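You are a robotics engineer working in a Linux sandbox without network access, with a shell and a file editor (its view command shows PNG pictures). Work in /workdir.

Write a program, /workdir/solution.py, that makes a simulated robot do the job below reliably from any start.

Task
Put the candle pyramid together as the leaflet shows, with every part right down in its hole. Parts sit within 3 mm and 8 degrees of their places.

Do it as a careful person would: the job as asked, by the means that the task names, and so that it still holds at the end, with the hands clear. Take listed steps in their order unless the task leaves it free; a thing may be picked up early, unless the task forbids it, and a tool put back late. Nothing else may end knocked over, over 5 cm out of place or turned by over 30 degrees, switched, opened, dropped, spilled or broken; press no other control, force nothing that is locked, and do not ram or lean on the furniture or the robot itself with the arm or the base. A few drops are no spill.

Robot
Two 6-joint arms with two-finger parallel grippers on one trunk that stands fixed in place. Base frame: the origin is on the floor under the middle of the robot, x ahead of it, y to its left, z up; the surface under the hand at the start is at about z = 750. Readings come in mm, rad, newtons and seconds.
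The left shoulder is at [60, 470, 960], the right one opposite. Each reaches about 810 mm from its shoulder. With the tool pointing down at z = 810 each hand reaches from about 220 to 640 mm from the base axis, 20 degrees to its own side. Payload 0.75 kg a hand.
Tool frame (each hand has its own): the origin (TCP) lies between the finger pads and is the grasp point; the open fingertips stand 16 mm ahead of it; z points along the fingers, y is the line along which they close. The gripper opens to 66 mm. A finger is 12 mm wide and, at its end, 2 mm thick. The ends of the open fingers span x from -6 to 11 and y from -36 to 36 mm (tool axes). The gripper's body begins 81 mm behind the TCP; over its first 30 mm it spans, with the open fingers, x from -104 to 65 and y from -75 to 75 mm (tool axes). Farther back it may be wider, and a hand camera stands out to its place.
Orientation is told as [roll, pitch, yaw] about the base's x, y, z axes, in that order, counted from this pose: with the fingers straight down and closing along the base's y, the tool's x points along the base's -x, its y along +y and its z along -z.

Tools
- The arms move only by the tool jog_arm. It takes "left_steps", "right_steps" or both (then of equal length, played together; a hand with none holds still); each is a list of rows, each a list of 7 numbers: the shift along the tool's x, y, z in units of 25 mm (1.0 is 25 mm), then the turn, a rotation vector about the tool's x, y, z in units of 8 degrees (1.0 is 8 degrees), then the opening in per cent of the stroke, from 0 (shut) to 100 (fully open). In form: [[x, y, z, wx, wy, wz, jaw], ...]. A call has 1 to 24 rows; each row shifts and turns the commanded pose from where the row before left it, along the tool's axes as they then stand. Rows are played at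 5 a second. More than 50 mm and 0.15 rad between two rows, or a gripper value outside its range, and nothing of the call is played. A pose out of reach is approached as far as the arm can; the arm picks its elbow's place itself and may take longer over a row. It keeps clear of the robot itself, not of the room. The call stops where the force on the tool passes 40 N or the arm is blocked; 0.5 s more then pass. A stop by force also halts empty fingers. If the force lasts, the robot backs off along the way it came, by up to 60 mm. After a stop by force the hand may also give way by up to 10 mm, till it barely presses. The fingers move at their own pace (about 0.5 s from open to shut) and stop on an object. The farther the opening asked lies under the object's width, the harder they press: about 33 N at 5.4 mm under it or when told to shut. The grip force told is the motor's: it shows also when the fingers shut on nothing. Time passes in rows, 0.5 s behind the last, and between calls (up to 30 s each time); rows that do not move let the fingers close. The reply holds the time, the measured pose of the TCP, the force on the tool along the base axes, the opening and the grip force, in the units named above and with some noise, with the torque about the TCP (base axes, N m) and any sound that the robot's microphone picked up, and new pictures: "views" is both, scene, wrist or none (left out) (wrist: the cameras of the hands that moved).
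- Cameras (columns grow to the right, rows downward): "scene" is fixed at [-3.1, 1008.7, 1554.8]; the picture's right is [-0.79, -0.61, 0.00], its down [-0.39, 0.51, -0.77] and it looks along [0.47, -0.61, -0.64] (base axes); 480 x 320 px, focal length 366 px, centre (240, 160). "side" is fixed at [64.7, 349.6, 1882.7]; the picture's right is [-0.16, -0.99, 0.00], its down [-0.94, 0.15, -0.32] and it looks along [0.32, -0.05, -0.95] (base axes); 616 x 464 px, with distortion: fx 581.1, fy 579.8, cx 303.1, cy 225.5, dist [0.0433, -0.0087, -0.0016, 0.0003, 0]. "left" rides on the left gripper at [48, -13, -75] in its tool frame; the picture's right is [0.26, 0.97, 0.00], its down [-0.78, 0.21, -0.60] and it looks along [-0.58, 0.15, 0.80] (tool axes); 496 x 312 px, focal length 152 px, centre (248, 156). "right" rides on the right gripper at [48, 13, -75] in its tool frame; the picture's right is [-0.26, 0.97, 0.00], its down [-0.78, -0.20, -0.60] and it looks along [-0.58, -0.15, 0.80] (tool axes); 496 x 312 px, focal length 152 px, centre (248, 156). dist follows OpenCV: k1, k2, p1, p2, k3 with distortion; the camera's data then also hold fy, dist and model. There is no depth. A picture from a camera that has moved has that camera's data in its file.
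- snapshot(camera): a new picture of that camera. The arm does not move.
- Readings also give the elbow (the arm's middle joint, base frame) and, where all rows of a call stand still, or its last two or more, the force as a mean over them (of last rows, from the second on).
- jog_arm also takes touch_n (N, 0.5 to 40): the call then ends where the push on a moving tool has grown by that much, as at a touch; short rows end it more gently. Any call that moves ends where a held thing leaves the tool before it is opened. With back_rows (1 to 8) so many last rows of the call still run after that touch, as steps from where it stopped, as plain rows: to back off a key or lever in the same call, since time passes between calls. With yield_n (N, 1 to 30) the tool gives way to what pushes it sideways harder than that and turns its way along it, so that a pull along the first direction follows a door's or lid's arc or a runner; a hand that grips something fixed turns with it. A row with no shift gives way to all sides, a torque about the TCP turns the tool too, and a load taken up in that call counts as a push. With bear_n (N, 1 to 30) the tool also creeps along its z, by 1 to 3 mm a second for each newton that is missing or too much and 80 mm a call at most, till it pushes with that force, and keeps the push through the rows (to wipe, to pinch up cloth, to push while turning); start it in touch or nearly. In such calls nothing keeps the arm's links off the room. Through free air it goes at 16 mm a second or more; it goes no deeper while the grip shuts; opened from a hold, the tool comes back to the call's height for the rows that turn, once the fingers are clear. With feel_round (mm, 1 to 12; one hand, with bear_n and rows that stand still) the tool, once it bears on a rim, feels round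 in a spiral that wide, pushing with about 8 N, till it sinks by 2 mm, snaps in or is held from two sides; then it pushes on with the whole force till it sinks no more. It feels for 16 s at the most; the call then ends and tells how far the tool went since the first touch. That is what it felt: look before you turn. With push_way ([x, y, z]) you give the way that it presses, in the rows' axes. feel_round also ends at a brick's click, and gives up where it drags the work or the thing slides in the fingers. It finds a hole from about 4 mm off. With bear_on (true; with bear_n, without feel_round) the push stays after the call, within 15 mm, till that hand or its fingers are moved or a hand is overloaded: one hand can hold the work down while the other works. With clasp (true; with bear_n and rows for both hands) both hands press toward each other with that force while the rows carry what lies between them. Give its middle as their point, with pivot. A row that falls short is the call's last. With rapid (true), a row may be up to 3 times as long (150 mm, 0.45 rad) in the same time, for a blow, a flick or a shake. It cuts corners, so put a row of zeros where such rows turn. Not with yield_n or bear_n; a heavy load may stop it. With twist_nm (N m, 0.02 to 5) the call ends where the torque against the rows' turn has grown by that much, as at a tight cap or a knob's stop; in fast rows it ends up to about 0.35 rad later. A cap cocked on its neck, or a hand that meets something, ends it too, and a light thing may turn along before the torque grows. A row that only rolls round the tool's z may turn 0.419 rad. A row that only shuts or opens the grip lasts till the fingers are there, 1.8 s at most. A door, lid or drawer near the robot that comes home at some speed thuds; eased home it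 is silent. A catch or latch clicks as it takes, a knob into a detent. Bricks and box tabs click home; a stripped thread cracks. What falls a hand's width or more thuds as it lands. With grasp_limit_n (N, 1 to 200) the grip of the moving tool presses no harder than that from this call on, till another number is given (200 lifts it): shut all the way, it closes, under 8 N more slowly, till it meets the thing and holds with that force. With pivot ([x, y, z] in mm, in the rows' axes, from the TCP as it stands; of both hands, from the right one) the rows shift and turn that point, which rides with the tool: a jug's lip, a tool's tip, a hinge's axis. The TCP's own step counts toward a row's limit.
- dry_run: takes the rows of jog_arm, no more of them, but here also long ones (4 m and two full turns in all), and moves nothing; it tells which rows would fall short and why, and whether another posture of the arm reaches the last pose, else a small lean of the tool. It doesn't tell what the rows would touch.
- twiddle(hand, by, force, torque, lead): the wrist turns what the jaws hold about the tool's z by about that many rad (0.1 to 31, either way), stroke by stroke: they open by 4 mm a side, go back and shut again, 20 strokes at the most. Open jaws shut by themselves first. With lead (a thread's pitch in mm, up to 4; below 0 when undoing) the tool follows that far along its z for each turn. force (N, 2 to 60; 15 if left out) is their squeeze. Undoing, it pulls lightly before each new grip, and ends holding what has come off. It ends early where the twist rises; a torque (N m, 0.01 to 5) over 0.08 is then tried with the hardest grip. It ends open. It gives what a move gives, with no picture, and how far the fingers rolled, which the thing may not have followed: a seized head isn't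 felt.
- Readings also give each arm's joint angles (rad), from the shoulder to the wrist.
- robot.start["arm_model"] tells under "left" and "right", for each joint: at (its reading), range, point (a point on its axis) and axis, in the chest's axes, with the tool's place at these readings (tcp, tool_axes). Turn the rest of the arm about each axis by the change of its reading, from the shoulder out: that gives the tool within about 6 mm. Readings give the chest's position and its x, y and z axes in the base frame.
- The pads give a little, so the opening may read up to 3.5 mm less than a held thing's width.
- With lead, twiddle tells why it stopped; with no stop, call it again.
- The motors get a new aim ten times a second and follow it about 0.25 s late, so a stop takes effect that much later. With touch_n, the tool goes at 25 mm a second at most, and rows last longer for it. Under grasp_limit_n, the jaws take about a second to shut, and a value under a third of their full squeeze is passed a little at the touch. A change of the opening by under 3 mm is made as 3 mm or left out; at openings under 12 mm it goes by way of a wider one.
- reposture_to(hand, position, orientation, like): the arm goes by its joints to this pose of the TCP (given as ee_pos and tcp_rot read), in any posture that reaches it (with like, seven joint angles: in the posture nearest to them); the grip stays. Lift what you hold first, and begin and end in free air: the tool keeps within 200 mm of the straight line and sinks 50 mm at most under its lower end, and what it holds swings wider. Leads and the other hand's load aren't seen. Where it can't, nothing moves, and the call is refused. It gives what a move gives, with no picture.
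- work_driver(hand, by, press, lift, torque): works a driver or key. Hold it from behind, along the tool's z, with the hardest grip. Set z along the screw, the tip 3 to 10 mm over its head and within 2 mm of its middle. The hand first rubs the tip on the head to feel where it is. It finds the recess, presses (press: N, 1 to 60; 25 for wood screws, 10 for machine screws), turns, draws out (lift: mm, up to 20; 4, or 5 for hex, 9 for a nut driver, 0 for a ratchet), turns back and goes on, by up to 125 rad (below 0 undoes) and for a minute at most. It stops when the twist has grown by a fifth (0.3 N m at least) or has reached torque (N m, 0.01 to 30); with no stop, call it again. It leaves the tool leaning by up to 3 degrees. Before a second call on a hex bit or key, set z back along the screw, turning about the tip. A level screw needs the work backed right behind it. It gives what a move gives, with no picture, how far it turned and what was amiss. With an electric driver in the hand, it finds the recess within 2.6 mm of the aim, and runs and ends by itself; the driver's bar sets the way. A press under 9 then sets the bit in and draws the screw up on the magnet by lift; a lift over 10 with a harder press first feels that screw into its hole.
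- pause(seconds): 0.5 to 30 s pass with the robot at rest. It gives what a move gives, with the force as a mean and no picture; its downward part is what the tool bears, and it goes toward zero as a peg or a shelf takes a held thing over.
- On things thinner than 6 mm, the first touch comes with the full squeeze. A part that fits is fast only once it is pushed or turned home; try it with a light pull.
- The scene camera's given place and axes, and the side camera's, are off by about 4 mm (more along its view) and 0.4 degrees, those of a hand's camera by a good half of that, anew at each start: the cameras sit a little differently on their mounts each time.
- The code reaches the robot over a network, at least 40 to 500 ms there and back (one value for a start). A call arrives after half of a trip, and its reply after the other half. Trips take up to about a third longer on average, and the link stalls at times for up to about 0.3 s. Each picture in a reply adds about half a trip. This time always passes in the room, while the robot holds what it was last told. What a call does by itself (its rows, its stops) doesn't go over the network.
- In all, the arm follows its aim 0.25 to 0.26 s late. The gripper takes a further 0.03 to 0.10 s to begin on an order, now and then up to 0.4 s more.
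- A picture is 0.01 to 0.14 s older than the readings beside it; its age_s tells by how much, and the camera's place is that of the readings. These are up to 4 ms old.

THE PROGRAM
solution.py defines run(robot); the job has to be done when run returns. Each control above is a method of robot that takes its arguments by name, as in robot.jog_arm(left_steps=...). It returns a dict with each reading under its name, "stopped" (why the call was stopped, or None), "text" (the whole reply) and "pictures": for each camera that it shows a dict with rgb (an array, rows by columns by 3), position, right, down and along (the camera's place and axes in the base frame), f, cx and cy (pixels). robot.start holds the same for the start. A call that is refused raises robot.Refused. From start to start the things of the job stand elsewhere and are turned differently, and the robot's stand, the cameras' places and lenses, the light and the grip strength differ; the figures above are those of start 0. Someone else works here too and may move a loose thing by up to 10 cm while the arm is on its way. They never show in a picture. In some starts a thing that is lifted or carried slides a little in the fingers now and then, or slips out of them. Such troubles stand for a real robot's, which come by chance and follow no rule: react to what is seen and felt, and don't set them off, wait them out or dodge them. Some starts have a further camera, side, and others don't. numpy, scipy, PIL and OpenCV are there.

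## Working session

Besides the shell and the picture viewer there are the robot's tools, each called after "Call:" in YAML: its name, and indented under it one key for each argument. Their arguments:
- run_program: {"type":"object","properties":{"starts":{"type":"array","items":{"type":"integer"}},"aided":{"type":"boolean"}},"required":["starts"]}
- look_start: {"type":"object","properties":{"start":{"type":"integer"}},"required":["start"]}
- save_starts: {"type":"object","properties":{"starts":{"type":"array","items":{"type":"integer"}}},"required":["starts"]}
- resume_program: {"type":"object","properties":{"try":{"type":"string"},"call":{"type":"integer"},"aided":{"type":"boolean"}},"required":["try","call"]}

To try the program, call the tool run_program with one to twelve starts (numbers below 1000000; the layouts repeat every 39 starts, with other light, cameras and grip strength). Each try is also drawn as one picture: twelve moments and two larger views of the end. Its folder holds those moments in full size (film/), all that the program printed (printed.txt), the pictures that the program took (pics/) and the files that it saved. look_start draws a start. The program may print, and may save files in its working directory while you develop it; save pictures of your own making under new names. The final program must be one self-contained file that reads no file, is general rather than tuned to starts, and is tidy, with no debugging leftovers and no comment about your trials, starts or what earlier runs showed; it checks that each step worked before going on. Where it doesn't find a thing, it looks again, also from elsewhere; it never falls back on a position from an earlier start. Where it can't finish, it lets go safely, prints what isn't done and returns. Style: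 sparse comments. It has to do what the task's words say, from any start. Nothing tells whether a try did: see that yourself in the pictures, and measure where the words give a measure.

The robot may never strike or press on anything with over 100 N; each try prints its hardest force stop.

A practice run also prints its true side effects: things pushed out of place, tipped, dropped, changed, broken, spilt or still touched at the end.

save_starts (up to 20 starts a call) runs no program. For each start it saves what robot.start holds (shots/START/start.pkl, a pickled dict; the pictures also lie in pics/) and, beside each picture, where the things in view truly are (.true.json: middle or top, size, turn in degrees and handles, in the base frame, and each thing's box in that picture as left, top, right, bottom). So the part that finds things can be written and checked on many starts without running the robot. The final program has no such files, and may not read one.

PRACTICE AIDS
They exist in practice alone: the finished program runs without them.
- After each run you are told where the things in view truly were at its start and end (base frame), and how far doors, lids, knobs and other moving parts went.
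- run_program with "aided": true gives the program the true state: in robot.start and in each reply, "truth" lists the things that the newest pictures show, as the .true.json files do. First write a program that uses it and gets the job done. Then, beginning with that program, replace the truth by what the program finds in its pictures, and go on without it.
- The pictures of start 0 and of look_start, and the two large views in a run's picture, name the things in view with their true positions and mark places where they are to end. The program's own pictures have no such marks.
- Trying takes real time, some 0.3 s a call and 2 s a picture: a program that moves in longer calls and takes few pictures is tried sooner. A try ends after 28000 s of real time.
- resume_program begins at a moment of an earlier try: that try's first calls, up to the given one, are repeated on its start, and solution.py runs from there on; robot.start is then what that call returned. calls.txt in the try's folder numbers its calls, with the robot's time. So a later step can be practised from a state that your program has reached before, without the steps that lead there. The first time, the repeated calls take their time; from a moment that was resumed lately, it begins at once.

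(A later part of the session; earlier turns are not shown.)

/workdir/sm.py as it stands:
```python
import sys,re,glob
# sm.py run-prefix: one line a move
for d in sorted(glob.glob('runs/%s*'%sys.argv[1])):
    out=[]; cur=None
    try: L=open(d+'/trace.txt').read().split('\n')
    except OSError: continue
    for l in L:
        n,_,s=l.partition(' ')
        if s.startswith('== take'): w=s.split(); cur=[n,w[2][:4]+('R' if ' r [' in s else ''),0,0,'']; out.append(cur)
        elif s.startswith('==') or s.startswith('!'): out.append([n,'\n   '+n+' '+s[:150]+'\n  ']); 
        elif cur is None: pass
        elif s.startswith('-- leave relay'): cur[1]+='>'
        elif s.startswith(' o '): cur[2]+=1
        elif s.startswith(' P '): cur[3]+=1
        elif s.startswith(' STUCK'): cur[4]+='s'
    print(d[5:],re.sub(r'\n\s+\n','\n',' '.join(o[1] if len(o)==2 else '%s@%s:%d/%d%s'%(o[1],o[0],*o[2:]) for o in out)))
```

```bash
cd /workdir && cat src/b_parts.py && cat t102.py && cat dev.py | head -80
```

```text
# ---------------------------------------------------------------- the kit (mm; origin under the middle of the base)

BOARD_TOP, POST_AT, CUP_AT, PEG_AT, SLOT_AT = 19.8, 48.0, 83.1, 34.0, 22.1
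MAT_X, MAT_Y = (-234.4, 112.7), (-458.0, 416.6)
QUARTERS = np.arange(4) * math.pi / 2


def kit_shape():
    s = Shape(4.0).box(MAT, MAT_X, MAT_Y, (-2, 0))
    racks = [(-45.5, 169.8, 144.5, 15.1, 19.8), (-45.7, -245, 144.5, 15, 15.9), (64.5, -175.1, 19.9, 19.9, 29.8),
             (-170.2, -135.2, 20.1, 20.1, 19.6), (-193, 15.2, 12.6, 35.2, 8.1)]
    racks += [(-185 + 89.5 * i, 262.6, 12, 21.9, 14.8) for i in range(2)]
    racks += [(-185 + 84.7 * i, -322.8, 12, 21.9, 14.8) for i in range(4)]
    for x, y, a, b, h in racks:
        s.box(RACK, (x - a, x + a), (y - b, y + b), (0, h))
    return s.done()


def base_shape():
    s = Shape(3.0).prism(BOARD, polygon(110.2, 8, math.pi / 8), 0, BOARD_TOP)
    for a in QUARTERS:
        cup = apply(spin(a), (CUP_AT, 0, 0))
        s.hole(apply(spin(a), (POST_AT, POST_AT, BOARD_TOP)), 5.0)
        s.lathe(BRASS, [(14.9, BOARD_TOP), (14.9, 23), (9.9, 23), (9.9, 33.9)], cup).hole(cup + 33.9 * Z, 7.2)
    return s.lathe(BRASS, [(11.1, BOARD_TOP), (11.1, 25.1)]).hole((0, 0, 25.1), 3.0).done()


def post_shape():
    return Shape().lathe(CREAM, [
        (4, 0), (5, 3), (5, 15), (9.1, 15), (9.1, 28.5), (6, 33), (9.2, 38), (7.6, 42.5), (7.5, 97), (9.2, 100),
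        (6, 105.5), (9.1, 110), (9.1, 124), (4.1, 124), (4.1, 135.5), (1.5, 142.5)]).done()


def candle_shape():
    return Shape().lathe(RED, [(5.1, 0), (6.9, 4), (6.9, 65.2), (2.1, 70.3)]).done()


def fir_shape():
    s = Shape().lathe(CREAM, [(3, 0), (4, 2), (4, 8)]).lathe(BOARD, [(11.2, 8), (11.2, 11.8), (3.8, 11.8), (3.8, 16.6)])
    return s.lathe(GREEN, [(13.2, 16.6), (13.2, 25), (10.8, 27), (10.8, 37.7), (7.7, 40), (7.7, 51.7), (2.6, 54),
                           (0.5, 64.5)]).done()


def snowman_shape():
    s = Shape().lathe(WHITE, [(3, 0), (4, 2), (4, 8), (9.6, 8), (13.6, 14.2), (13.6, 23.7), (8.7, 32.4), (10.4, 36.8),
                              (10.4, 43.3), (7, 48)])
    return s.lathe(BLACK, [(10.6, 48), (10.6, 49.6), (7.2, 49.6), (7.2, 62.4)]).done()


def disc_shape():
    s = Shape(3.0).lathe(STEEL, [(1, 0), (2.6, 5), (2.6, 19)]).lathe(WHITE, [(50.8, 19), (50.8, 27.3)])
    s.lathe(CREAM, [(7.9, 27.3), (7.9, 49)]).hole((0, 0, 49), 3.1)
    return s.hole((PEG_AT, 0, 27.3), 3.8).hole((-PEG_AT, 0, 27.3), 3.8).done()


def cross_shape():
    s = Shape()
    end = [(67.8 + 12.2 * math.cos(a), 12.2 * math.sin(a)) for a in np.linspace(-1, 1, 9) * math.pi / 2]
    for a in (1, 3):
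        s.prism(RED, end + [(-x, y) for x, y in end], 0, 10.5, spin(a * math.pi / 4))
    s.lathe(RED, [(24, 0), (24, 10.5)]).hole((0, 0, 10.5), 3.3)
    for a in QUARTERS:
        s.hole(apply(spin(a), (POST_AT, POST_AT, 10.5)), 4.1)
    return s.done()


def hub_shape():
    s = Shape().lathe(STEEL, [(1, 0), (2.6, 5), (2.6, 104)])
    s.lathe(CREAM, [(9.4, 104), (9.4, 128.2), (34.1, 128.2), (34.1, 146.2)])
    s.lathe(RED, [(7.1, 146.2), (7.1, 166), (2.6, 173)])
    for k in range(6):
        s.slot((SLOT_AT - 7.1, SLOT_AT + 7.1), (-2.1, 2.1), 146.2, spin(k * math.pi / 3))
    return s.done()


def vane_shape():
    s = Shape().box(CREAM, (-7.1, 44), (-2.1, 2.1), (0, 12.6)).box(CREAM, (-7.1, 7.1), (-2.1, 2.1), (-15, 0))
    edge = [(36, 11), (92, 22.3), (98, 20.8), (102.5, 16), (104, 8)]
    return s.prism(CREAM, edge + [(x, -y) for x, y in edge], -1.4, 1.4, pose((0, 0, 6.3), rot(X * 29 * DEG))).done()


PAD = np.array([2.5, 0, 10])


def tool(heading, tilt=0.0):
    """Fingers down, then tipped by `tilt` toward `heading`; the camera is on the near side."""
    return rot(Z * heading) @ rot(-Y * tilt) @ np.diag([-1.0, 1, -1])


class Grasp:
    """The tool's pose on a part, the part's width there and how little that hold is liked.

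    `askew` is the angle by which the pads are off the faces that they close on."""

    def __init__(self, at, heading, tilt, width, cost, short=0, roll=0, askew=0):
        self.T = pose(at, rot(X * (roll + askew) * DEG) @ tool(heading, tilt * DEG)) @ pose(-PAD - short * Z)
        self.width, self.askew, self.cost = width, askew * DEG, cost + short / 4 + abs(askew) / 12


def round_grasps(*places, best=20):
    return [Grasp((0, 0, h), 0, tilt, width, cost + abs(tilt - best) / 30 + 1.5 * (tilt < 0), short)
            for h, width, cost, steepest, flattest in places for tilt in (-15, -5, 5, 15, *range(-140, 141, 10))
            for short in (0, 3.5) if steepest <= abs(tilt) <= flattest and (not short or abs(tilt) >= 40)]


class Kind:
    """A sort of part. Its origin is the tip that goes into a hole; `folds` is its symmetry, 0 if it is round."""

    def __init__(self, name, shape, count, folds, key, rests, holders, grasps):
        self.name, self.shape, self.count, self.folds, self.key = name, shape, count, folds, np.array(key, float)
        self.rests, self.holders, self.grasps = [rot(np.array(r) * DEG) for r in rests], holders, grasps
        self.points = shape.surface(4.0)[0]
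        skin, colours = shape.surface(2.0)
        pick = np.random.default_rng(0).permutation(len(skin))[:170]
        self.skin, self.colours = skin[pick], colours[pick]
        self.normals = unit(np.stack([shape.distance(self.skin + d) - shape.distance(self.skin - d)
                                      for d in 0.4 * np.eye(3)], 1))
        self.colour = np.bincount(colours).argmax()
        self.lying = next((R for R in self.rests if abs(R[2, 2]) < 0.25), None)

    def look_alikes(self, T):
        """This pose, and those that a rough look may take for it."""
        if self is CROSS and T[2, 2] < 0:
            return [T @ spin(math.pi, X, (0, 0, 5.25))]
        if self in (POST, CANDLE, SNOWMAN, FIR) and abs(T[2, 2]) < 0.7:
            return [T, T @ spin(math.pi, X, self.skin[self.colours == self.colour].mean(0) * Z)]
        at, back = apply(T, self.key), pose(-self.key)
        if self is HUB and not -0.4 < T[2, 2] < 0.4:
            return [T] + [pose(at, rot(Z * a) @ self.rests[-1]) @ back for a in self.spins()[::2]]
        if self is VANE:
            flat = pose(at, rot(Z * math.atan2(T[1, 0], T[0, 0])) @ rot(X * -29 * DEG)) @ back
            return [U @ spin(a, X, (0, 0, 6.3)) for U in (T, flat) for a in (0, math.pi)]
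        return [T]

    def spins(self):
        return np.arange(self.folds or 36) * 2 * math.pi / (self.folds or 36)


def tipped(*angles):
    return [(0, a, 0) for a in angles]


RACK_X = (-165, -85, -5, 75)
DISC = Kind('snow disc', disc_shape(), 1, 0, (0, 0, 25), tipped(0, 21, 35), [(pose((-170.2, -135, 0)), 19)],
            round_grasps((40, 15.8, 0, 0, 50), best=10))
FIR = Kind('fir', fir_shape(), 1, 0, (0, 0, 30), tipped(0, 101),
           [(pose((-192.8, 15.2 + y, -0.6)), 8) for y in (22, -22)],
           round_grasps((35.5, 21.6, 0, 0, 100), (48.5, 15.4, 0.3, 0, 100), (22, 26.4, 1, 50, 110)))
SNOWMAN = Kind('snowman', snowman_shape(), 1, 0, (0, 0, 22), tipped(0, 95), FIR.holders,
               round_grasps((44, 20.8, 0, 0, 40), (61, 14.4, 0.4, 0, 90), (20, 27.2, 1, 40, 110)))
POST = Kind('post', post_shape(), 4, 0, (0, 0, 70), tipped(0, 90), [(pose((x, 170, 4.6)), 15) for x in RACK_X],
            round_grasps((118, 18.2, 0, 0, 90), (75, 15, 0.6, 20, 110), (52, 15, 1.2, 70, 110)))
CROSS = Kind('cross frame', cross_shape(), 1, 4, (0, 0, 8), tipped(0), [], [
    Grasp(rot(Z * a) @ (r, 0, 10.5), a + heading, tilt, width, cost + abs(tilt - 5) / 30)
    for a, r, width, cost in ((0, 0, 48, 0), (math.pi / 4, 38, 24.4, 0.8)) for heading in (0, math.pi)[:1 + (r > 0)]
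    for tilt in range(-20, 51, 10)])
CANDLE = Kind('candle', candle_shape(), 4, 0, (0, 0, 40), tipped(0, 90), [(pose((x, -245, 0)), 16) for x in RACK_X],
              round_grasps((59, 13.8, 0, 0, 110), (65, 13.8, 0.6, 0, 100), (42, 13.8, 0.5, 20, 110),
                           (20, 13.8, 1, 70, 110)))
HUB = Kind('hub shaft', hub_shape(), 1, 0, (0, 0, 137), tipped(0, 78, 90, 139), [(pose((64.5, -175.1, -0.5)), 30)],
           round_grasps((159, 14.2, 0, 0, 70), (112, 18.8, 1.5, 90, 140), best=25))
VANE = Kind('vane', vane_shape(), 6, 1, (72, 0, 6), [(roll, 0, 0) for roll in (0, -29, -70, 70, 151, 180)],
            [(pose((x, y, 16.2), rot(Z * math.copysign(math.pi / 2, y)) @ rot(Y * 3.5 * DEG)), 13.6)
             for x, y in [(-185.3 + 89.6 * i, 255) for i in range(2)] + [(-185 + 84.7 * i, -315.2) for i in range(4)]],
            [Grasp((min(x, 23 - min(tilt * math.cos(heading), 0) ** 2 / 380), 0, z), heading, tilt, 4.2,
                   cost + abs(tilt - 10) / 30 + (tilt < 0))
             for x, z, cost in ((4, 12, 0), (11, 12, 0.5), (23, 10.5, 2.2)) for heading in (0, math.pi)
             for tilt in range(-50, 61, 10)])
VANE.lying = rot(Y * 10.5 * DEG) @ rot(X * -25 * DEG)
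PICKUPS = [Grasp(at, heading, tilt, width, cost + abs(tilt - 10) / 30, roll=roll, askew=askew)
           for at, width, roll, cost in (
               ((4, 0, 12), 4.2, 0, 0), ((23, 0, 10.5), 4.2, 0, 0.3), ((0, 0, -10), 4.2, 180, 0),
               ((25, 0, 3), 4.2, 180, 0.5), ((27, -3, 6.3), 12.6, 90, 0.5), ((27, 3, 6.3), 12.6, -90, 0.5),
               ((78, -8.7, 1.5), 2.8, 119, 1), ((78, 8.7, 11.1), 2.8, -61, 1))
           for heading in (0, math.pi) for tilt in range(-30, 61, 10) for askew in (0, -15, 15, -30, 30)]
FINIAL = [Grasp((0, 0, h), 0, tilt, 14.2, abs(tilt - 15) / 30 + (h - 160) / 8)
          for h in (160, 164, 167, 169) for tilt in range(-10, 51, 10)]
KINDS = DISC, CROSS, HUB, VANE, POST, SNOWMAN, FIR, CANDLE
exec(open('dev.py').read())
def worst(sweep,q,T=None):
    T=sweep.arm.hand(q) if T is None else T; P=apply(T,sweep.points); elbow,wrist=sweep.arm.frames(q)[1][2:4]
    P,m=np.vstack([P,np.linspace(elbow,wrist,8)]),np.r_[sweep.margins,np.full(8,50)]
    names={id(s):n for n,s in globals().items() if isinstance(s,Shape)}; names.update({id(k.shape):k.name for k in KINDS})
    r=sorted(((round(float((s.distance(apply(b,P),200)-m).min()),1),names.get(id(s),'finger'),apply(inv(T),P[(s.distance(apply(b,P),200)-m).argmin()]).round().tolist()) for s,b,mid in sweep.bodies))
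    return r[:1]
for run,n in eval(sys.argv[1]):
    j=state(run,n); c=j.cell; p=next(p for p in c.parts if p.arm); arm=p.arm; g=grasp_as_held(p)
    print(run,n,p.kind.name,arm.side,'pad at',apply(g.T,PAD),'z',g.T[:3,2],'y',g.T[:3,1],'w',arm.width)
    for seat in vacant(c,p,seats_of(c,p.kind))[:2]+holders_of(c,p)[:3]:
        site=site_at(c,arm,p,seat); R=site.reachable(g); st=site.stance(g)
        print(' seat',seat.final,seat.T[:3,3],'rise',site.rise,len(R),st and st.cost)
        for cost,a in R[:1] if not st else ():
            hand=site.T@spin(a)@g.T; q=arm.solve(hand)
            print('   ',cost,q,[arm.solve(shifted(hand,Z*site.rise)) is not None],q is not None and (worst(site.sweep(g.width,False),q),worst(site.sweep(g.width+8,True),q),worst(site.sweep(g.width+20,True),q)))
import glob, pickle, sys, time, os
exec(compile(''.join(open(f).read() for f in sorted(glob.glob('/workdir/src/?_*.py'))),'all.py','exec'))
import offl
from mont import montage
np.set_printoptions(suppress=True,linewidth=200,precision=2)
def rec(run):
    f=open(f'{run}/rec.pkl','rb'); out=[]
    try:
        while 1: out.append(pickle.load(f))
    except EOFError: return out
def dec(o):
    if isinstance(o,dict) and o.get('pictures'): o=dict(o,pictures={c:dict(p,rgb=cv2.imdecode(p['rgb'],1)) if p['rgb'].ndim<3 else p for c,p in o['pictures'].items()})
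    return o
def draw(view,targets=None,sc=2,crop=None,dots=True):
    im=cv2.resize((255*(view.rgb/255.)**0.8).astype(np.uint8),None,fx=sc,fy=sc,interpolation=cv2.INTER_CUBIC)
    e=Edges(view,[b for b in view.bodies if b.shape not in (ROOM,LINK,PALM)] if targets is None else targets)
    if len(e.uv) and dots:
        r,q=e.search(2)
        for uv,a,b in zip(e.uv,r,q):
            u,v=np.round((uv+0.5)*sc-0.5).astype(int); im[v-(sc>1.5):v+1,u-(sc>1.5):u+1]=(0,255,255) if abs(a)<.9 and b>.25 else (255,0,255)
    if crop: im=im[int(crop[1]*sc):int(crop[3]*sc),int(crop[0]*sc):int(crop[2]*sc)].copy()
    return im
class Done(BaseException): pass
class Replay:
    class Refused(Exception): pass
    def __init__(s,run,stop=None): s.R=rec(run); s.start=dec(s.R[0][2]); s.n=0; s.stop=min(stop or 10**6,len(s.R)-1); s.bad=0
    def __getattr__(s,name):
        def f(**k):
            if s.n>=s.stop: raise Done()
            s.n+=1; n,kk,o=s.R[s.n]
            if n!=name or set(k)!=set(kk) or any(np.shape(k[a])!=np.shape(kk[a]) for a in k):
                if not s.bad: print('DIVERGED at',s.n,name,n)
                s.bad+=1
                if n!=name: raise Done()
            if isinstance(o,str): raise s.Refused(o)
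            return dec(o)
        return f
def replay(run,stop=None,patch=None,quiet=True,src=None):
    import io,contextlib
    G={'__name__':'sol'}; exec(compile(open(src or run+'/solution.py').read(),'sol.py','exec'),G); r=Replay(run,stop); G['ROBOT']=r
    if patch: patch(G)
    cwd=os.getcwd(); os.chdir('/tmp')
    try:
        with contextlib.redirect_stdout(io.StringIO() if quiet else sys.stdout): G['run'](r)
    except Done as e:
        tb=e.__traceback__; G['FRAMES']=[]
        while tb: G['FRAMES'].append(tb.tb_frame); tb=tb.tb_next
    except Exception as e: print('ended by',repr(e))
    finally: os.chdir(cwd)
    if r.bad: print('diverged',r.bad)
    return G

def _shapes(): return [KIT, BASE, ROOM, STAND, LINK, PALM, FINGERS[1], FINGERS[-1], UNSEEN] + [k.shape for k in KINDS]
class _U(pickle.Unpickler):
    def persistent_load(s,p):
        return {'class':lambda:globals()[p[1]],'kind':lambda:next(k for k in KINDS if k.name==p[1]),'shape':lambda:_shapes()[p[1]],'none':lambda:None}[p[0]]()
def state(run,call,step=False):
    """The job as it stood at the last dump at or before this call."""
    import io
    f=open('runs/%s/states.pkl'%run,'rb'); last=None
    while 1:
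        try: n,st,b=pickle.load(f)
        except EOFError: break
        if n>call: break
        if st or not step: last=b
    return _U(io.BytesIO(last)).load()
def pictures(run,calls):
    f=open('runs/%s/rec.pkl'%run,'rb'); out={}
    for n in range(max(calls)+1):
        o=pickle.load(f)[2]
        if n in calls: out[n]=dec(o)['pictures']
    return out
def view_at(run,n,pic=None):
    j=state(run,n); c=j.cell; (name,p),=(pic or pictures(run,[n])[n]).items()
    if name in c.fixed: return j,View(p,c.fixed[name],c.mat(name,p),c.stage())
    arm=getattr(c,name); T=arm.node.T; bodies=[b for b in c.stage() if b is not arm.body]; arm.node.T=T
    return j,View(p,Node(arm.mount,arm.node),c.mat(name,p),bodies,arm.node)
```

```bash
cd /workdir && cat src/f_paths.py && python sm.py 035_start135 | head -60
```

```text
# ---------------------------------------------------------------- keeping clear

def finger_cloud():
    fine, coarse = FINGERS[1].surface(3.5)[0], FINGERS[1].surface(8.0)[0]
    return np.vstack([fine[fine[:, 2] > -5], coarse[coarse[:, 2] <= -5]])


BACK_OFF, HOVER, SHOULDER = 40.0, 16.0, np.eye(6)[1]
PARKS = {'left': (300, 620, 1060), 'right': (300, -520, 1060)}
LEANS = [Z, -Z, *np.c_[polygon(1, 8), np.zeros(8)]]
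FINGER_CLOUD, PALM_CLOUD = finger_cloud(), PALM.surface(14.0)[0]


def finger_points(width):
    one = FINGER_CLOUD + (0, width / 2, 0)
    return np.vstack([one, one * (1, -1, 1)])


class Sweep:
    """How far a hand, with what it holds, keeps from everything else."""

    def __init__(self, cell, arm, width, held=None, ignore=(), extra=(), alone=False):
        self.arm = arm
        self.points = np.vstack([finger_points(width), PALM_CLOUD])
        self.margins = np.interp(self.points[:, 2], (-90, -50, 0, 18), (7, 3.5, 1.5, 0.5))
        if held is not None:
            self.points = np.vstack([self.points, held])
            self.margins = np.r_[self.margins, np.zeros(len(held))]
        self.floor = cell.kit.T[2, 3] - 12
        bodies = [(b.shape, b.world()) for b in (*cell.fixtures, cell.room, cell.stand)] + list(extra)
        bodies += [(p.kind.shape, p.world()) for p in cell.parts if p not in ignore and p.arm is not arm
                   and not (alone and p.arm)]
        if not alone:
            other = cell.other(arm)
            bodies += hand_bodies(other, other.q, other.width)
        self.bodies = [(shape, inv(T), apply(T, shape.middle)) for shape, T in bodies]

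    def room(self, q, T=None, enough=10.0):
        P = apply(self.arm.hand(q) if T is None else T, self.points)
        elbow, wrist = self.arm.frames(q)[1][2:4]
        P, margins = np.vstack([P, np.linspace(elbow, wrist, 8)]), np.r_[self.margins, np.full(8, 50)]
        least = min(enough, (P[:, 2] - self.floor - margins).min())
        for shape, back, middle in self.bodies:
            if least < -4:
                break
            near = dot(P - middle, P - middle) < (shape.radius + margins + least) ** 2
            if near.any():
                reach = margins[near].max() + least + 1
                least = min(least, (shape.distance(apply(back, P[near]), reach) - margins[near]).min())
        return least

    def passes(self, a, b, need, slack):
        """Whether the straight way in joint space keeps `need` mm clear; less is asked near the tight postures."""
        lever, s = np.array([700, 700, 600, 330, 330, 110.0]), 0.0
        length = norm((b - a) * lever) + 1e-6
        while s < 1:
            q = a + (b - a) * s
            wanted = min([need] + [room - 1 + 0.08 * norm((q - at) * lever) for at, room in slack])
            room = self.room(q, enough=45.0)
            if room < wanted:
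                return False
            s += max(room - wanted / 2, 8) / length
        return True


def hand_bodies(arm, q, width):
    T = arm.hand(q)
    return [(PALM, T), *((s, T @ pose((0, side * width / 2, 0))) for side, s in FINGERS.items()),
            *((LINK, link) for link in arm.links(q))]


def sweep_now(cell, arm):
    part = cell.held(arm)
    width = arm.width if part else max(arm.width, arm.opening * 0.66)
    held = apply(part.node.T, part.kind.points) if part else None
    sweep = Sweep(cell, arm, width, held, extra=cell.hazards)
    return sweep if sweep.room(arm.q) > 0 else Sweep(cell, arm, width, held)


def way_out(sweep, q):
    """Postures that lead out of a tight place, each with more room than the one before."""
    arm, way = sweep.arm, [q]
    while len(way) < 14:
        T = arm.hand(way[-1])
        steps = [arm.solve(shifted(T, 10 * unit(d))) for d in (*LEANS, *(d + Z for d in LEANS[2:]), -T[:3, 2])]
        rooms = [-99 if q is None or np.abs(q - way[-1]).max() > 0.3 else sweep.room(q, enough=45.0) for q in steps]
        if max(rooms) < sweep.room(way[-1], enough=45.0) + 0.5:
            break
        way.append(steps[np.argmax(rooms)])
    return way


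def route(sweep, start, goal, nested=False):
    """Joint postures from start to goal that keep clear, by way of lifted ones where need be."""
    arm = sweep.arm
    slack = [(q, sweep.room(q, enough=30.0)) for q in (start, goal)]

    def lifted(q, height, way=0, jitter=0.0):
        T, up = arm.hand(q), None
        if way < 3:
            up = arm.solve(shifted(T, (Z + unit((arm.shoulder - T[:3, 3]) * (1, 1, 0)) * 0.3 * way) * height))
        if up is None or np.abs(up - q).max() > 1.2:
            up = q - SHOULDER * height / 450
        return np.clip(up + RNG.normal(size=6) * (1, 1, 1, 1, 1, 0) * jitter, arm.low, arm.high)

    def ways():
        yield []
        for way, height in itertools.product((0, 3, 1), (40, 80, 130, 190)):
            yield [lifted(start, height, way), lifted(goal, height, way)]
        for n in range(45):
            heights, kinds = RNG.uniform((20, 70, 70, 20), (60, 260, 260, 60)), RNG.integers(0, 5, 2).repeat(2)
            ends = start, start, goal, goal
            yield [lifted(q, h, way, (h > 60) * n / 150) for q, h, way in zip(ends, heights, kinds)]

    for need in 22, 12, 6, 2:
        for way in ways():
            way = [start, *way, goal]
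            if all(sweep.passes(a, b, need, slack) for a, b in zip(way, way[1:])):
                return way
        if need == 12 and not nested:
            out, back = way_out(sweep, start), way_out(sweep, goal)[::-1]
            with contextlib.suppress(Trouble):
                return out[:-1] + route(sweep, out[-1], back[0], True) + back[1:]
    raise Trouble('no clear way for the %s arm' % arm.side)


def travel(cell, arm, goal, short=False):
    """Goes to a posture; with `short`, only as far as there is ample room."""
    for _ in range(3):
        cell.resync(arm)
        sweep = sweep_now(cell, arm)
        way, path = route(sweep, arm.q, goal), []
        for a, b in zip(way, way[1:]):
            count = 2 + int(max(norm(arm.fk(a)[:3, 3] - arm.fk(b)[:3, 3]) / 26, np.abs(b - a).max() / 0.085))
            path += [a + (b - a) * (0.5 * s + 1.5 * s * s - s ** 3) for s in np.arange(1, count + 1) / count]
        most = max(sweep.room(q, enough=31.0) for q in path[::3]) if short else 0
        while short and path and sweep.room(path[-1], enough=30.0) < min(30, most - 1):
            path.pop()
        if not path or cell.follow(arm, path) and np.abs(arm.q - path[-1]).max() < 2.5 * DEG:
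            return
    raise Trouble('the %s arm is held up' % arm.side)


def solved(arm, T, point=None):
    """The posture for a pose; at the arm's limit the tool may lean a little about a given point."""
    q = arm.solve(T)
    for by in () if point is None else np.radians([1, 2, 4, 7, 11]):
        if q is None:
            leaning = (arm.solve(spin(by, axis, apply(T, point)) @ T) for axis in LEANS)
            q = min((q for q in leaning if q is not None), key=lambda q: awkwardness(arm, q), default=None)
    if q is None:
        raise Trouble('out of the reach of the %s arm' % arm.side)
    return q


def first_reached(arm, goals):
    return next((T for T in goals if arm.solve(T) is not None), goals[-1])


def withdraw(cell, arm):
    """Draws a hand up or back out of a tight place."""
    cell.resync(arm)
    for _ in range(8):
        sweep, T = sweep_now(cell, arm), arm.hand()
        if sweep.room(arm.q) > 8:
            return
        goals = [shifted(T, 15 * way) for way in (Z, unit(Z - T[:3, 2]), -T[:3, 2])]
        rooms = [-99 if arm.solve(U) is None else sweep.room(arm.solve(U), U) for U in goals]
        slide(cell, arm, goals[0 if cell.held(arm) and rooms[0] > -99 else int(np.argmax(rooms))], 5.0)


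def park(cell, arm):
    q = solved(arm, pose(PARKS[arm.side], tool(0)))
    if np.abs(q - arm.q).max() > 0.1:
        travel(cell, arm, q)


def reach(cell, arm, goal, review):
    """Goes to the pose that goal() gives; on the way, with room still to spare, review() gets a fresh view."""
    travel(cell, arm, solved(arm, goal()), short=True)
    review(cell.look(arm))
    travel(cell, arm, solved(arm, goal()))


def slide(cell, arm, goal, step=8.0, tolerance=None, point=PAD, loose=np.zeros(3)):
    """Moves a point on the tool in a straight line, and then, if asked, trims till it is within the tolerance."""
    start = arm.hand() @ pose(point)
    d = gap(goal @ pose(point), start)
    length = max(norm(d[:3]), norm(d[3:]) * 200)
    count = 1 + int(length / step)
    path = [solved(arm, nudge(start, d * k / count) @ pose(-point), point) for k in range(1, count + 1)]
    if np.abs(np.diff([arm.q, *path], axis=0)).max() > 0.7:
        raise Trouble('no straight way for the %s arm' % arm.side)
    if (length > 3 or not tolerance or not arm.in_step) and not cell.follow(arm, path):
        raise Trouble('the %s arm is held up' % arm.side)
    if tolerance:
        cell.settle(arm, path[-1], tolerance, point, loose)


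def back_off(cell, arm, way):
    goals = [shifted(arm.hand(), way * BACK_OFF * share) for share in (1, 0.75, 0.5, 0.3)]
    slide(cell, arm, first_reached(arm, goals), 6.0)


def vantage(cell, arm, target, distance, cost, suits=None):
    """A clear posture from which the hand's camera has the target in the open upper half of its picture."""
    sweep, found = Sweep(cell, arm, arm.width, extra=cell.hazards), []
    heading = math.atan2(*(target - arm.shoulder)[1::-1])
    for turn, slope, far, (u, v) in itertools.product(
            np.radians([0, -15, 15, -30, 30, -50, 50, -75, 75]), np.radians([5, 15, 25, 35, 45, 55, 65, 80]),
            distance * np.array([1, 1.3, 1.7, 2.3]), ((0, -0.3), (0, -0.6))):
        sight = rot(Z * (heading + turn)) @ (math.cos(slope), 0, -math.sin(slope))
        ray = arm.mount[:3, :3] @ unit((u, v, 1))
        R = tool(heading + turn, math.pi / 2 - slope - math.atan2(-ray[0], ray[2]))
        R = swing(R @ ray, sight) @ R
        T = pose(target - far * sight - R @ arm.mount[:3, 3], R)
        if arm.ik(T) is not None:
            found.append((cost(sight, far) + 0.2 * abs(turn) - 0.2 * v, len(found), T))
    for _, _, T in sorted(found):
        q = arm.solve(T)
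        if q is not None and sweep.room(q, T, 25.0) >= 25 and (suits is None or suits(T @ arm.mount)):
            return q
    return None
035_start135 
   29 == survey 19 seated 0
   snow@29:2/1 fir@64:2/1 snow@93:4/1 post@142:4/5 post@213:5/3 post@260:2/4 post@305:6/3 
   404 == audit [] 7
   cros@404:2/1 cand@442:3/1 cand@493:3/1 cand@542:3/1 candR>@598:3/1 cand@646:2/1 
   698 == audit [0.5] 12
   hub@698:0/0 
   731 ! TROUBLE the hub shaft hangs badly in the hand in approach>review
   734 ! put_away
   734 ! let_go
   742 ! forget hub shaft
   778 == survey 18 seated 12
   791 == audit [0.5] 12
   791 ! TROUBLE a hub shaft is missing in step
   828 == survey 18 seated 12
   828 ! TROUBLE a hub shaft is missing in step
   867 == survey 18 seated 12
   867 ! TROUBLE a hub shaft is missing in step
   906 == survey 18 seated 12
   906 ! TROUBLE a hub shaft is missing in step
   945 == survey 18 seated 12
   945 ! TROUBLE a hub shaft is missing in step
   985 == survey 18 seated 12
   985 ! TROUBLE a hub shaft is missing in step
  
```

```bash
cd /workdir && cp -r src /tmp/src_035b && head -30 src/a_geo.py && grep -n "class Seat" -A22 src/e_cell.py && cat ed.py && cat dev_trace.py | head -70
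```

```text
"""Builds the candle pyramid in the leaflet's order.

Models of the kit and its parts are fitted to the edges in the pictures. That finds the parts, tells where a hand
truly is, aims each part at its hole and shows whether it has gone in.
"""
import contextlib
import itertools
import math

import cv2
import numpy as np
from scipy.spatial import ConvexHull

X, Y, Z = np.eye(3)
DEG = math.pi / 180
MAT, TABLE, RACK, BOARD, BRASS, CREAM, WHITE, RED, GREEN, BLACK, STEEL, HOLE, OTHER = range(13)


# ---------------------------------------------------------------- poses

def norm(v):
    return float(np.linalg.norm(v))


def unit(v):
    v = np.asarray(v, float)
    return v / (np.linalg.norm(v, axis=-1, keepdims=True) + 1e-12)


def dot(a, b):
46:class Seat:
47-    """A place for a part on the kit or on another part.
48-
49-    `gates` are the heights over it where the part meets a rim, `drop` is the height at which it is let go, and
50-    `turn` is how far the hub has to be turned first to bring a slot here."""
51-
52-    def __init__(self, T, gates, on, final=False, drop=0.0, turn=0.0):
53-        self.T, self.gates, self.on, self.final, self.drop, self.turn = T, gates, on, final, drop, turn
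54-        self.cost = drop / 3 + (1 + abs(turn) * 0.8 if turn else 0)
55-
56-    def world(self):
57-        return self.on.world() @ self.T
58-
59-
60-class Cell:
61-    def __init__(self, robot):
62-        self.robot, self.parts, self.hazards, self.failed, self.mats = robot, [], [], [], {}
63-        self.left, self.right = self.arms = Arm(robot, 'left'), Arm(robot, 'right')
64-        self.kit, self.room = Node(np.eye(4), None, KIT), Node(np.eye(4), None, ROOM)
65-        self.base = Node(np.eye(4), self.kit, BASE)
66-        self.fixtures = [self.kit, self.base]
67-        self.stand = Node(pose(robot.start['chest position']), None, STAND)
68-        self.fixed = {name: Node(camera_pose(p)) for name, p in robot.start['pictures'].items()
def sub(path,*pairs):
    path='/workdir/'+path; s=open(path).read()
    for a,b in pairs:
        assert a in s,(path,a)
        s=s.replace(a,b)
    open(path,'w').write(s)
def between(path,a,b,new):
    path='/workdir/'+path; s=open(path).read(); i=s.index(a); j=s.index(b,i+1) if b else len(s)
    open(path,'w').write(s[:i]+new+s[j:])


import time as _T
_T0 = _T.time()
MOST_MISHAPS = 6
_LOG = []
def _say(*a):
    s = ' '.join(x if isinstance(x, str) else 'None' if x is None else np.array2string(np.round(np.asarray(x, float), 2 if np.ndim(x) == 0 else 1) + 0.0, separator=',', max_line_width=200, formatter={'all': lambda v: '%g' % v}) for x in a)
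    s = '%d %s' % (getattr(_ROBOT[0], 'n', 0), s)
    _LOG.append(s)
    if type(_ROBOT[0]).__name__ != 'Replay':
        with open('trace.txt', 'a') as f: f.write(s + '\n')
_ROBOT = [None]
def _wrap(owner, name, after, before=None):
    f = owner[name] if isinstance(owner, dict) else getattr(owner, name)
    def g(*a, **k):
        if before: before(*a, **k)
        try: r = f(*a, **k)
        except Exception as e:
            if not hasattr(e, 'said'):
                import traceback
                e.said = 1; _say('! TROUBLE', str(e) if isinstance(e, Trouble) else traceback.format_exc(), 'in', '>'.join(x.name for x in traceback.extract_tb(e.__traceback__) if x.name != 'g'))
            raise
        if after: after(r, *a, **k)
        return r
    if isinstance(owner, dict): owner[name] = g
    else: setattr(owner, name, g)
def _tilt(T): return angle(T[:3, 2], Z) / DEG
def _inhand(p, g):
    d = gap(grasp_now(p, g).T @ pose(PAD), g.T @ pose(PAD)); R = g.T[:3, :3]
    return np.r_[d[:3] @ R, d[3:] @ R / DEG]
def _obs(r, i, pressed=False):
    arc = i.arm.jacobian(i.arm.q, i.part.node.T[:3, 3])[:3, 1]; g = min(i.seat.gates or [0], key=lambda g: abs(g - r[2]))
    if not pressed and r[2] - g < 9: r = np.r_[(r + arc * (g - 0.5 - r[2]) / arc[2])[:2], r[2]]
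    _say(' P' if pressed else ' o', r, 't', round(_tilt(i.part.node.world()), 1), 's', _S[-1], *(('off', i.offset[:2]) if i.offset.any() else ()))
_G = globals(); _S = [None]
_wrap(Cell, '__init__', None, lambda c, r: _ROBOT.__setitem__(0, r))
_wrap(Cell, 'call', lambda r, c, name, **k: r.get('stopped') and _say('! stopped', r['stopped']))
_wrap(Cell, 'look', lambda v, c, arm, *a, **k: None if v.sure else _say('! unsure look', v.score))
_wrap(Cell, 'forget', None, lambda c, p: _say('! forget', p.kind.name))
_wrap(_G, 'track', lambda r, *a, **k: _S.append(r))
_wrap(_G, 'take', lambda r, c, p, s: _say(' taken', 'w', s.arm.width, _inhand(p, s.grasp), 's', _S[-1]) if r else _say('! replan'),
      lambda c, p, s: _say('== take', p.kind.name, s.arm.side[0], (inv(c.kit.T) @ p.world())[:3, 3].round(), 'tilt', round(_tilt(p.world())), 'g', apply(s.grasp.T, PAD).round()[::2], round(_tilt(s.grasp.T @ spin(math.pi, X))), 'tool', round(180 - _tilt(s.T @ s.grasp.T)), 'c', round(s.cost, 1), 't', round(s.arm.reply['time']), 'wall', round(_T.time() - _T0), round(_T.process_time()), 'base', c.base.T[:2, 3]))
_wrap(Insertion, 'observe', _obs)
_wrap(Insertion, 'sink', lambda r, i, h: _say(' sunk' if r else ' STUCK', i.miss()))
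_wrap(Insertion, 'run', None, lambda i: _say('-- leave', 'final' if i.seat.final else 'relay', (inv(i.cell.kit.T) @ i.seat.world())[:3, 3].round(), 'tool', round(180 - _tilt(i.stance.T @ i.stance.grasp.T)), 'c', round(i.stance.cost, 1)))
_wrap(_G, 'seated', lambda r, c, v, p, s, strict=False: (r and len(v) > 2) or _say(' seated' if r else ' doubt' if strict else '! NOT SEATED', p.kind.name, p.world()[:3, 3] - s.world()[:3, 3], 't', round(_tilt(p.world()), 1), 's', _S[-1]))
_wrap(_G, 'drag', lambda r, c, s: _say('== dragged', c.kit.T[:2, 3], math.atan2(c.kit.T[1, 0], c.kit.T[0, 0]) / DEG), lambda c, s: _say('== drag', s, 'from', c.kit.T[:2, 3]))
_wrap(Job, 'survey', lambda r, j: _say('== survey', len(j.cell.parts), 'seated', sum(p.seat is not None for p in j.cell.parts)))
_wrap(_G, 'straighten', lambda r, c, p, t=0: _say('== straightened', lean(p), math.atan2(*p.world()[1::-1, 0]) / DEG), lambda c, p, t=0: _say('== straighten', p.kind.name, lean(p), 'turn', t / DEG, math.atan2(*p.world()[1::-1, 0]) / DEG))
_wrap(Job, 'audit', lambda r, j: _say('== audit', [lean(p) for p in j.cell.parts if p.kind in (CROSS, HUB) and p.seat], sum(p.seat is not None for p in j.cell.parts)))
_wrap(Cell, 'check_kit', lambda r, c: r or _say('! kit moved', c.kit.T[:2, 3]))
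_wrap(_G, 'hand_over', lambda r, c, p: _say('== handed over', _S[-1]), lambda c, p: _say('== hand over'))
_wrap(Insertion, 'approach', None, lambda i: hasattr(i, 'view') and _say('! approach again'))
_wrap(Job, 'verify', lambda r, j, p: r or _say('! not verified'), lambda j, p: _say('! closer look', p.kind.name, _S[-1]))
_wrap(_G, 'turned_round', lambda r, v, p: p.right_way_round != 2.5 and _say('! turned round' if r else ' way round', p.right_way_round))
_wrap(Insertion, 'square', None, lambda i: _say(' square'))
_wrap(_G, 'find_roll', lambda r, c, v, p, g: _say(' rolled', g.askew / DEG, [s or 0 for s in np.array(_S[-5:], float) * 100]))
for _n in ('step', 'recover'): _wrap(Job, _n, None)
for _n in ('put_away', 'let_go'): _wrap(Job, _n, None, lambda j, a, p, n=_n: _say('!', n))
```

```bash
cd /workdir && python sm.py 035_start141 | head -60; python sm.py 035_start137 | head -70; python sm.py 035_start140; python sm.py 035_start177; python sm.py 035_start134
```

```text
035_start141 
   29 == survey 19 seated 0
   snow@29:2/1 fir@69:9/2 
   100 ! approach again
   snow@172:3/2s post@214:4/2 post@266:5/2 post@322:4/2 post@372:3/5 
   448 == audit [] 7
   cros@448:2/1 cand@487:5/1 cand@549:4/1 cand@597:2/1 cand@631:2/1 
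   693 == audit [0.7] 12
   715 == survey 19 seated 12
   vaneR>@715:7/7 
   786 == drag [-47.8,-21.1,0] from [525.7,243.4]
   811 == dragged [497,231] -1.08
   811 == drag [-33.5,-14.9,0] from [497,231]
   834 == dragged [468.8,224.1] 1.94
   834 == drag [-38.8,-22.9,0] from [468.8,224.1]
   854 == dragged [441.9,194.3] 0.26
   hubR@854:3/2 vane@910:3/1 vane@959:2/1 vane@993:3/1 vane@1035:2/1 vaneR>@1086:2/1 vane@1121:0/0 
   1127 ! TROUBLE out of the reach of the left arm in take>seize>reach>solved
   vane@1129:2/2s vaneR>@1172:3/1 vane@1218:2/1 
   1257 == drag [33.3,19.5,0] from [441.9,194.3]
   1277 == dragged [442,194.2] 0.26
   1277 == drag [33.2,19.5,0] from [442,194.2]
   1295 == dragged [442.1,194.3] 0.26
   1295 == drag [33.2,19.5,0] from [442.1,194.3]
   1313 == dragged [442.2,194.3] 0.26
   1313 == drag [33.1,19.5,0] from [442.2,194.3]
   1332 == dragged [442.2,194.4] 0.25
   1332 == drag [33.1,19.5,0] from [442.2,194.4]
   1350 == dragged [442.3,194.5] 0.25
   1350 == drag [33.1,19.4,0] from [442.3,194.5]
   1370 == dragged [442.3,194.5] 0.24
   1370 == drag [33.1,19.4,0] from [442.3,194.5]
   1388 == dragged [442.4,194.6] 0.24
   1388 == drag [33,19.4,0] from [442.4,194.6]
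   1408 == dragged [442.5,194.6] 0.24
   1408 == drag [33,19.3,0] from [442.5,194.6]
   1428 == dragged [442.6,194.7] 0.23
   1428 == drag [32.9,19.3,0] from [442.6,194.7]
   1448 == dragged [442.6,194.7] 0.23
   1448 == drag [32.9,19.3,0] from [442.6,194.7]
   1467 == dragged [442.6,194.7] 0.22
   1467 == drag [32.9,19.3,0] from [442.6,194.7]
   1484 == dragged [442.7,194.7] 0.23
   1484 == drag [32.9,19.3,0] from [442.7,194.7]
   1502 == dragged [442.8,194.8] 0.23
   1502 == drag [32.8,19.3,0] from [442.8,194.8]
   1523 == dragged [442.9,194.8] 0.23
   1523 == drag [32.8,19.3,0] from [442.9,194.8]
   1541 == dragged [443.2,194.9] 0.24
   1541 == drag [32.6,19.2,0] from [443.2,194.9]
   1561 == dragged [443.3,194.9] 0.24
   1561 == drag [32.6,19.2,0] from [443.3,194.9]
   1579 == dragged [443.2,195] 0.23
   1579 == drag [32.6,19.2,0] from [443.2,195]
   1598 == dragged [443.3,195] 0.23
   1598 == drag [32.6,19.1,0] from [443.3,195]
   1616 == dragged [443.3,195.1] 0.22
   1616 == drag [32.6,19.1,0] from [443.3,195.1]
   1637 == dragged [443.4,195.1] 0.22
   1656 == audit [0.2,0.7] 19
035_start137 
   29 == survey 19 seated 0
   snow@29:0/0 
   32 ! TROUBLE the snow disc is not where it was in take>seize>reach>review>track_loose
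   34 ! forget snow disc
   54 ! forget hub shaft
   56 == survey 19 seated 0
   snow@56:4/2 fir@126:3/1 snow@168:5/1 post@211:5/3s post@278:3/2 post@329:3/4 post@395:2/3 
   448 == audit [] 7
   cros@448:5/1 
   464 ! unsure look 0.83
   cand@501:3/2s cand@541:2/1 cand@579:3/1 candR>@632:3/2s 
   694 ! TROUBLE the candle is not where it was in seated
   697 ! TROUBLE the candle is not where it was in seated
   699 ! forget candle
   721 ! forget hub shaft
   736 == survey 19 seated 11
   cand@736:4/3s 
   809 == audit [0.7] 12
   hub@809:6/2 vane@894:5/6ss vane@968:2/1 vane@1011:3/1 vane@1053:0/0 
   1081 ! TROUBLE the vane hangs badly in the hand in approach>review
   1084 ! put_away
   1084 ! let_go
   1092 ! forget vane
   1130 == survey 19 seated 16
   vane@1130:2/1 vaneR>@1167:3/2 vane@1213:2/1 
   1256 == drag [-69,0,0] from [524.7,237.8]
   1282 == dragged [468.2,229.7] -4.83
   vaneR>@1282:2/1 vane@1337:2/1 
   1385 == drag [36.7,5.3,0] from [468.2,229.7]
   1407 == dragged [487.2,233.9] -2.82
   1407 == drag [17.7,1,0] from [487.2,233.9]
   1429 == dragged [499.5,233.5] -1.36
   1448 == audit [0.9,0.8] 19
  
035_start140 
   29 == survey 19 seated 0
   snow@29:3/2 fir@76:2/1 snow@117:2/1 post@151:3/4 post@215:2/2 post@255:5/3 post@322:3/2 
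   385 == audit [] 7
   cros@385:2/1 
   389 ! unsure look 0.73
   392 ! unsure look 0.7
   396 ! unsure look 0.67
   400 ! unsure look 0.66
   403 ! unsure look 0.62
   cand@422:5/1 cand@480:2/1 cand@520:2/1 candR>@555:2/1 cand@595:2/1 
   662 == audit [0.5] 12
   hub@662:4/2 vane@744:2/1 vane@779:2/1 vane@816:2/1 vaneR>@855:2/1 vane@900:0/0 
   909 ! replan
   vane@909:48/25s 
   1295 ! TROUBLE the vane does not go in in run>enter
   1300 ! put_away
   1300 ! let_go
   1308 ! forget vane
   1332 == survey 19 seated 16
   vane@1332:2/1 vaneR>@1366:2/1 vane@1404:3/1 
   1460 == drag [-69,0,0] from [525,241.5]
   1482 == dragged [467.5,231.3] -4.47
   vaneR>@1482:2/1 vane@1529:3/2 
   1573 == drag [37.9,6.7,0] from [467.5,231.3]
   1593 == dragged [480.9,232.7] -3.03
   1593 == drag [24.5,5.4,0] from [480.9,232.7]
   1613 == dragged [499.6,242.8] -1.41
   1632 == audit [0.8,0.7] 19
  
035_start177 
   41 ! forget hub shaft
   43 == survey 19 seated 0
   snow@43:2/1 fir@90:3/1 snow@144:3/1 post@182:2/3s post@217:2/4 post@262:5/2 post@323:2/4 
   395 == audit [] 7
   cros@395:2/1 
   428 == drag [-47.8,21.1,0] from [575.5,142.1]
   447 == dragged [534.7,167.6] 2.28
   447 == drag [-54.9,16.7,0] from [534.7,167.6]
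   468 == dragged [491.6,175.2] -1.98
   cand@468:2/1 cand@507:3/1 cand@567:2/1 candR@603:2/1 
   659 == audit [0.7] 12
   hub@659:4/2 vane@720:3/1 vane@758:17/2 
   794 ! approach again
   831 ! approach again
   845 ! approach again
   888 ! approach again
   917 ! approach again
   926 ! TROUBLE the vane is not where it was in observe>track_held
   929 ! let_go
   936 ! stopped stopped in row 4 (left hand): the held thing left the tool; the commanded pose is now the measured one
   936 ! TROUBLE the vane is not where it was in let_go>reach>travel>follow>play
   938 ! forget vane
   963 == survey 19 seated 14
   vane@963:6/5s vaneR>@1024:2/1 vane@1060:5/1 vaneR>@1119:2/1 vane@1156:4/1 vaneR>@1208:2/2 vane@1248:33/21s 
   1524 ! approach again
   1569 ! NOT SEATED vane [-0.7,-1.6,6] t 6.8 s 0.9
   1569 ! TROUBLE the vane is not right down in step>advance>carry_out
   vane@1571:2/2s vaneR@1611:0/0 
   1618 ! TROUBLE the vane is not where it was in take>seize>reach>review>track_loose
   1620 ! forget vane
   1660 == survey 19 seated 18
   1660 == drag [-5.9,-37.7,0] from [491.6,175.2]
   1682 == dragged [489.1,138.1] -0.66
   1682 == drag [-9.3,-38.3,0] from [489.1,138.1]
   1701 == dragged [475,105.9] -0.01
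   1701 == straighten hub shaft 0.86 turn 60 -128.55
   1732 == straightened 0.94 -73.97
   1732 == straighten hub shaft 0.94 turn 60 -73.97
   1764 == straightened 1.48 -15.29
   vaneR@1764:0/0 
   1769 ! TROUBLE the vane is not where it was in take>seize>reach>review>track_loose
   1771 ! forget vane
   1809 == survey 19 seated 18
   vaneR>@1809:3/1 vaneR@1860:4/1 
   1904 == drag [40.9,14.7,0] from [475,105.9]
   1927 == dragged [515,127.8] 2.59
   1927 == drag [41.7,7.5,0] from [515,127.8]
   1949 == dragged [542.8,124.4] -0.54
   1949 == drag [13.9,10.9,0] from [542.8,124.4]
   1970 == dragged [552.9,133.6] 0.18
   1985 == audit [0.7,0.3] 19
  
035_start134 
   29 == survey 19 seated 0
   hub>@29:2/2 snow@80:6/2 fir@157:2/2s 
   174 ! stopped stopped in row 1 (left hand): the force on the tool passed its limit at 40 N (the readings are from after the stop); the commanded pose is n
   snow@197:2/1 post@234:2/4 post@282:2/2 post@317:2/2 post@351:0/0 
   357 ! replan
   post@357:2/4 
   437 == audit [] 7
   cros@437:2/2s cand@482:5/2s cand@553:3/1 cand@601:2/1 candR>@638:2/1 cand@680:2/1 
   731 == audit [0.7] 12
   hub@731:7/2 vane@821:4/1 vane@882:3/2s vane@928:2/1 vane@963:2/2s vaneR>@1018:2/1 vane@1061:2/1 
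   1107 == drag [-69,0,0] from [525.4,237.7]
   1130 == dragged [452.8,224.7] -3.7
   vaneR>@1130:2/2 vane@1168:2/1 
   1207 == drag [52.9,9.5,0] from [452.8,224.7]
   1230 == dragged [493.2,248.8] 0.28
   1230 == drag [12.5,-14.6,0] from [493.2,248.8]
   1250 == dragged [500.6,239.5] 0.43
   1269 == audit [0.4,0.8] 19
  
```

```bash
cd /workdir && cat t82.py && python t82.py 035_start141 1258 1296 | cut -c1-220
```

```text
from dev import *
run,a,b=sys.argv[1],int(sys.argv[2]),int(sys.argv[3]); side=sys.argv[4] if len(sys.argv)>4 else 'left'
f=open('runs/%s/rec.pkl'%run,'rb')
for n in range(b+1):
    name,k,o=pickle.load(f)
    if n>=a and isinstance(o,dict) and side+'_ee_pos' in o:
        t=o['text']; i=t.find('sound'); 
        print(n,name,len(k.get(side+'_steps',[])),'t%.1f'%o['time'],np.array(o[side+'_ee_pos']),'F',np.array(o[side+'_force']),'M',np.array(o[side+'_moment']),'w',o[side+'_gripper_width'],o[side+'_finger_force'],o.get('stopped'),[l for l in t.split('\n') if 'sound' in l or 'hear' in l or 'thud' in l])
1258 reposture_to 0 t2030.7 [ 441.6  197.7 1002.7] F [ 0.4 -0.3  0.4] M [0.01 0.04 0.02] w 23.8 0.0 None []
1259 jog_arm 24 t2036.4 [276.3  35.9 980.2] F [ 0.  -1.   1.4] M [ 0.03  0.03 -0.03] w 61.8 0.1 None []
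1260 jog_arm 6 t2038.5 [277.9  33.  877.3] F [ 0.5 -3.1  0.8] M [ 0.01  0.03 -0.01] w 61.8 0.1 None []
1262 reposture_to 0 t2039.9 [277.9  33.1 877.3] F [-0.4  0.6 -0.1] M [-0.05  0.   -0.03] w 61.8 0.1 None []
1263 jog_arm 6 t2041.9 [272.3  43.6 820.6] F [-0.2  0.3 -0.1] M [-0.05 -0.04  0.04] w 61.8 0.1 None []
1265 jog_arm 6 t2044.4 [274.6  48.5 796.7] F [ 0.7 -3.2 -0.6] M [0.04 0.   0.04] w 61.8 0.2 None []
1266 jog_arm 3 t2045.7 [274.   47.4 797.8] F [ 0.5 -1.5 -1.2] M [-0.01  0.   -0.01] w 61.8 0.1 None []
1268 jog_arm 5 t2047.9 [272.4  50.6 783. ] F [-0.1  0.3 -0.1] M [ 0.   -0.02  0.01] w 61.8 0.1 None []
1269 jog_arm 3 t2049.3 [273.5  50.  783.4] F [-0.3  0.   0. ] M [ 0.    0.   -0.01] w 61.8 0.0 None []
1270 jog_arm 3 t2050.8 [273.6  49.7 783.4] F [-0.9  0.2  0.6] M [-0.12 -0.42  0.02] w 39.9 33.1 None []
1271 jog_arm 18 t2055.2 [273.5  50.7 783.5] F [-12.7  -5.4   0.5] M [-0.14 -0.43  0.61] w 40.3 32.9 None []
1272 reposture_to 0 t2056.2 [273.6  50.7 783.6] F [-1.4  1.3 -0.3] M [-0.13 -0.18  0.05] w 40.3 33.1 None []
1273 jog_arm 3 t2057.9 [273.   50.6 783.7] F [-0.6  0.  -0.4] M [ 0.01 -0.03  0.04] w 62.1 0.1 None []
1274 jog_arm 9 t2060.4 [275.7  43.7 823.8] F [ 0.3 -2.1  0.3] M [ 0.    0.03 -0.03] w 62.1 0.1 None []
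1278 reposture_to 0 t2063.9 [274.7  43.8 823.9] F [-0.1  0.2 -0.2] M [ 0.   -0.04  0.04] w 62.1 0.1 None []
1279 jog_arm 4 t2065.4 [273.6  45.2 823.2] F [-1.6  1.4 -0.2] M [-0.07  0.02 -0.01] w 62.1 0.0 None []
1281 reposture_to 0 t2066.9 [273.6  45.1 823.4] F [0.7 0.  0.1] M [ 0.04  0.03 -0.03] w 62.1 0.1 None []
1282 jog_arm 4 t2068.5 [273.6  44.7 822.1] F [-1.3  2.6 -0.8] M [-0.04  0.01  0.  ] w 62.1 0.0 None []
1284 jog_arm 7 t2071.1 [272.3  47.7 794.9] F [ 0.7  0.1 -1. ] M [-0.05 -0.05  0.04] w 62.1 0.1 None []
1285 jog_arm 3 t2072.5 [273.2  48.3 797.9] F [-0.4  1.   0.2] M [-0.03  0.    0.  ] w 62.1 0.0 None []
1287 jog_arm 5 t2074.7 [273.7  50.3 783.2] F [ 0.5 -0.1 -0.9] M [-0.03  0.   -0.02] w 62.1 0.1 None []
1288 jog_arm 3 t2076.3 [273.5  50.1 783.1] F [ 0.1 -0.9 -0.4] M [-0.2  -0.01  0.01] w 39.7 33.0 None []
1289 jog_arm 18 t2080.7 [273.6  50.9 783.2] F [-13.6  -4.4   0.3] M [-0.03 -0.42  0.6 ] w 40.3 32.8 None []
1290 reposture_to 0 t2081.7 [273.5  50.9 783.3] F [-1.3  1.6  0.6] M [-0.12 -0.22  0.08] w 40.3 33.5 None []
1291 jog_arm 3 t2083.2 [273.2  50.8 783.5] F [-1.3  0.7 -0.5] M [-0.03 -0.02  0.02] w 62.1 0.1 None []
1292 jog_arm 9 t2085.8 [274.6  45.1 823.6] F [ 0.1  0.5 -0.2] M [-0.02  0.01 -0.02] w 62.1 0.1 None []
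1296 reposture_to 0 t2089.3 [274.7  44.8 823.8] F [ 0.6 -0.7 -0.8] M [-0.03 -0.03  0.  ] w 62.1 0.1 None []
```

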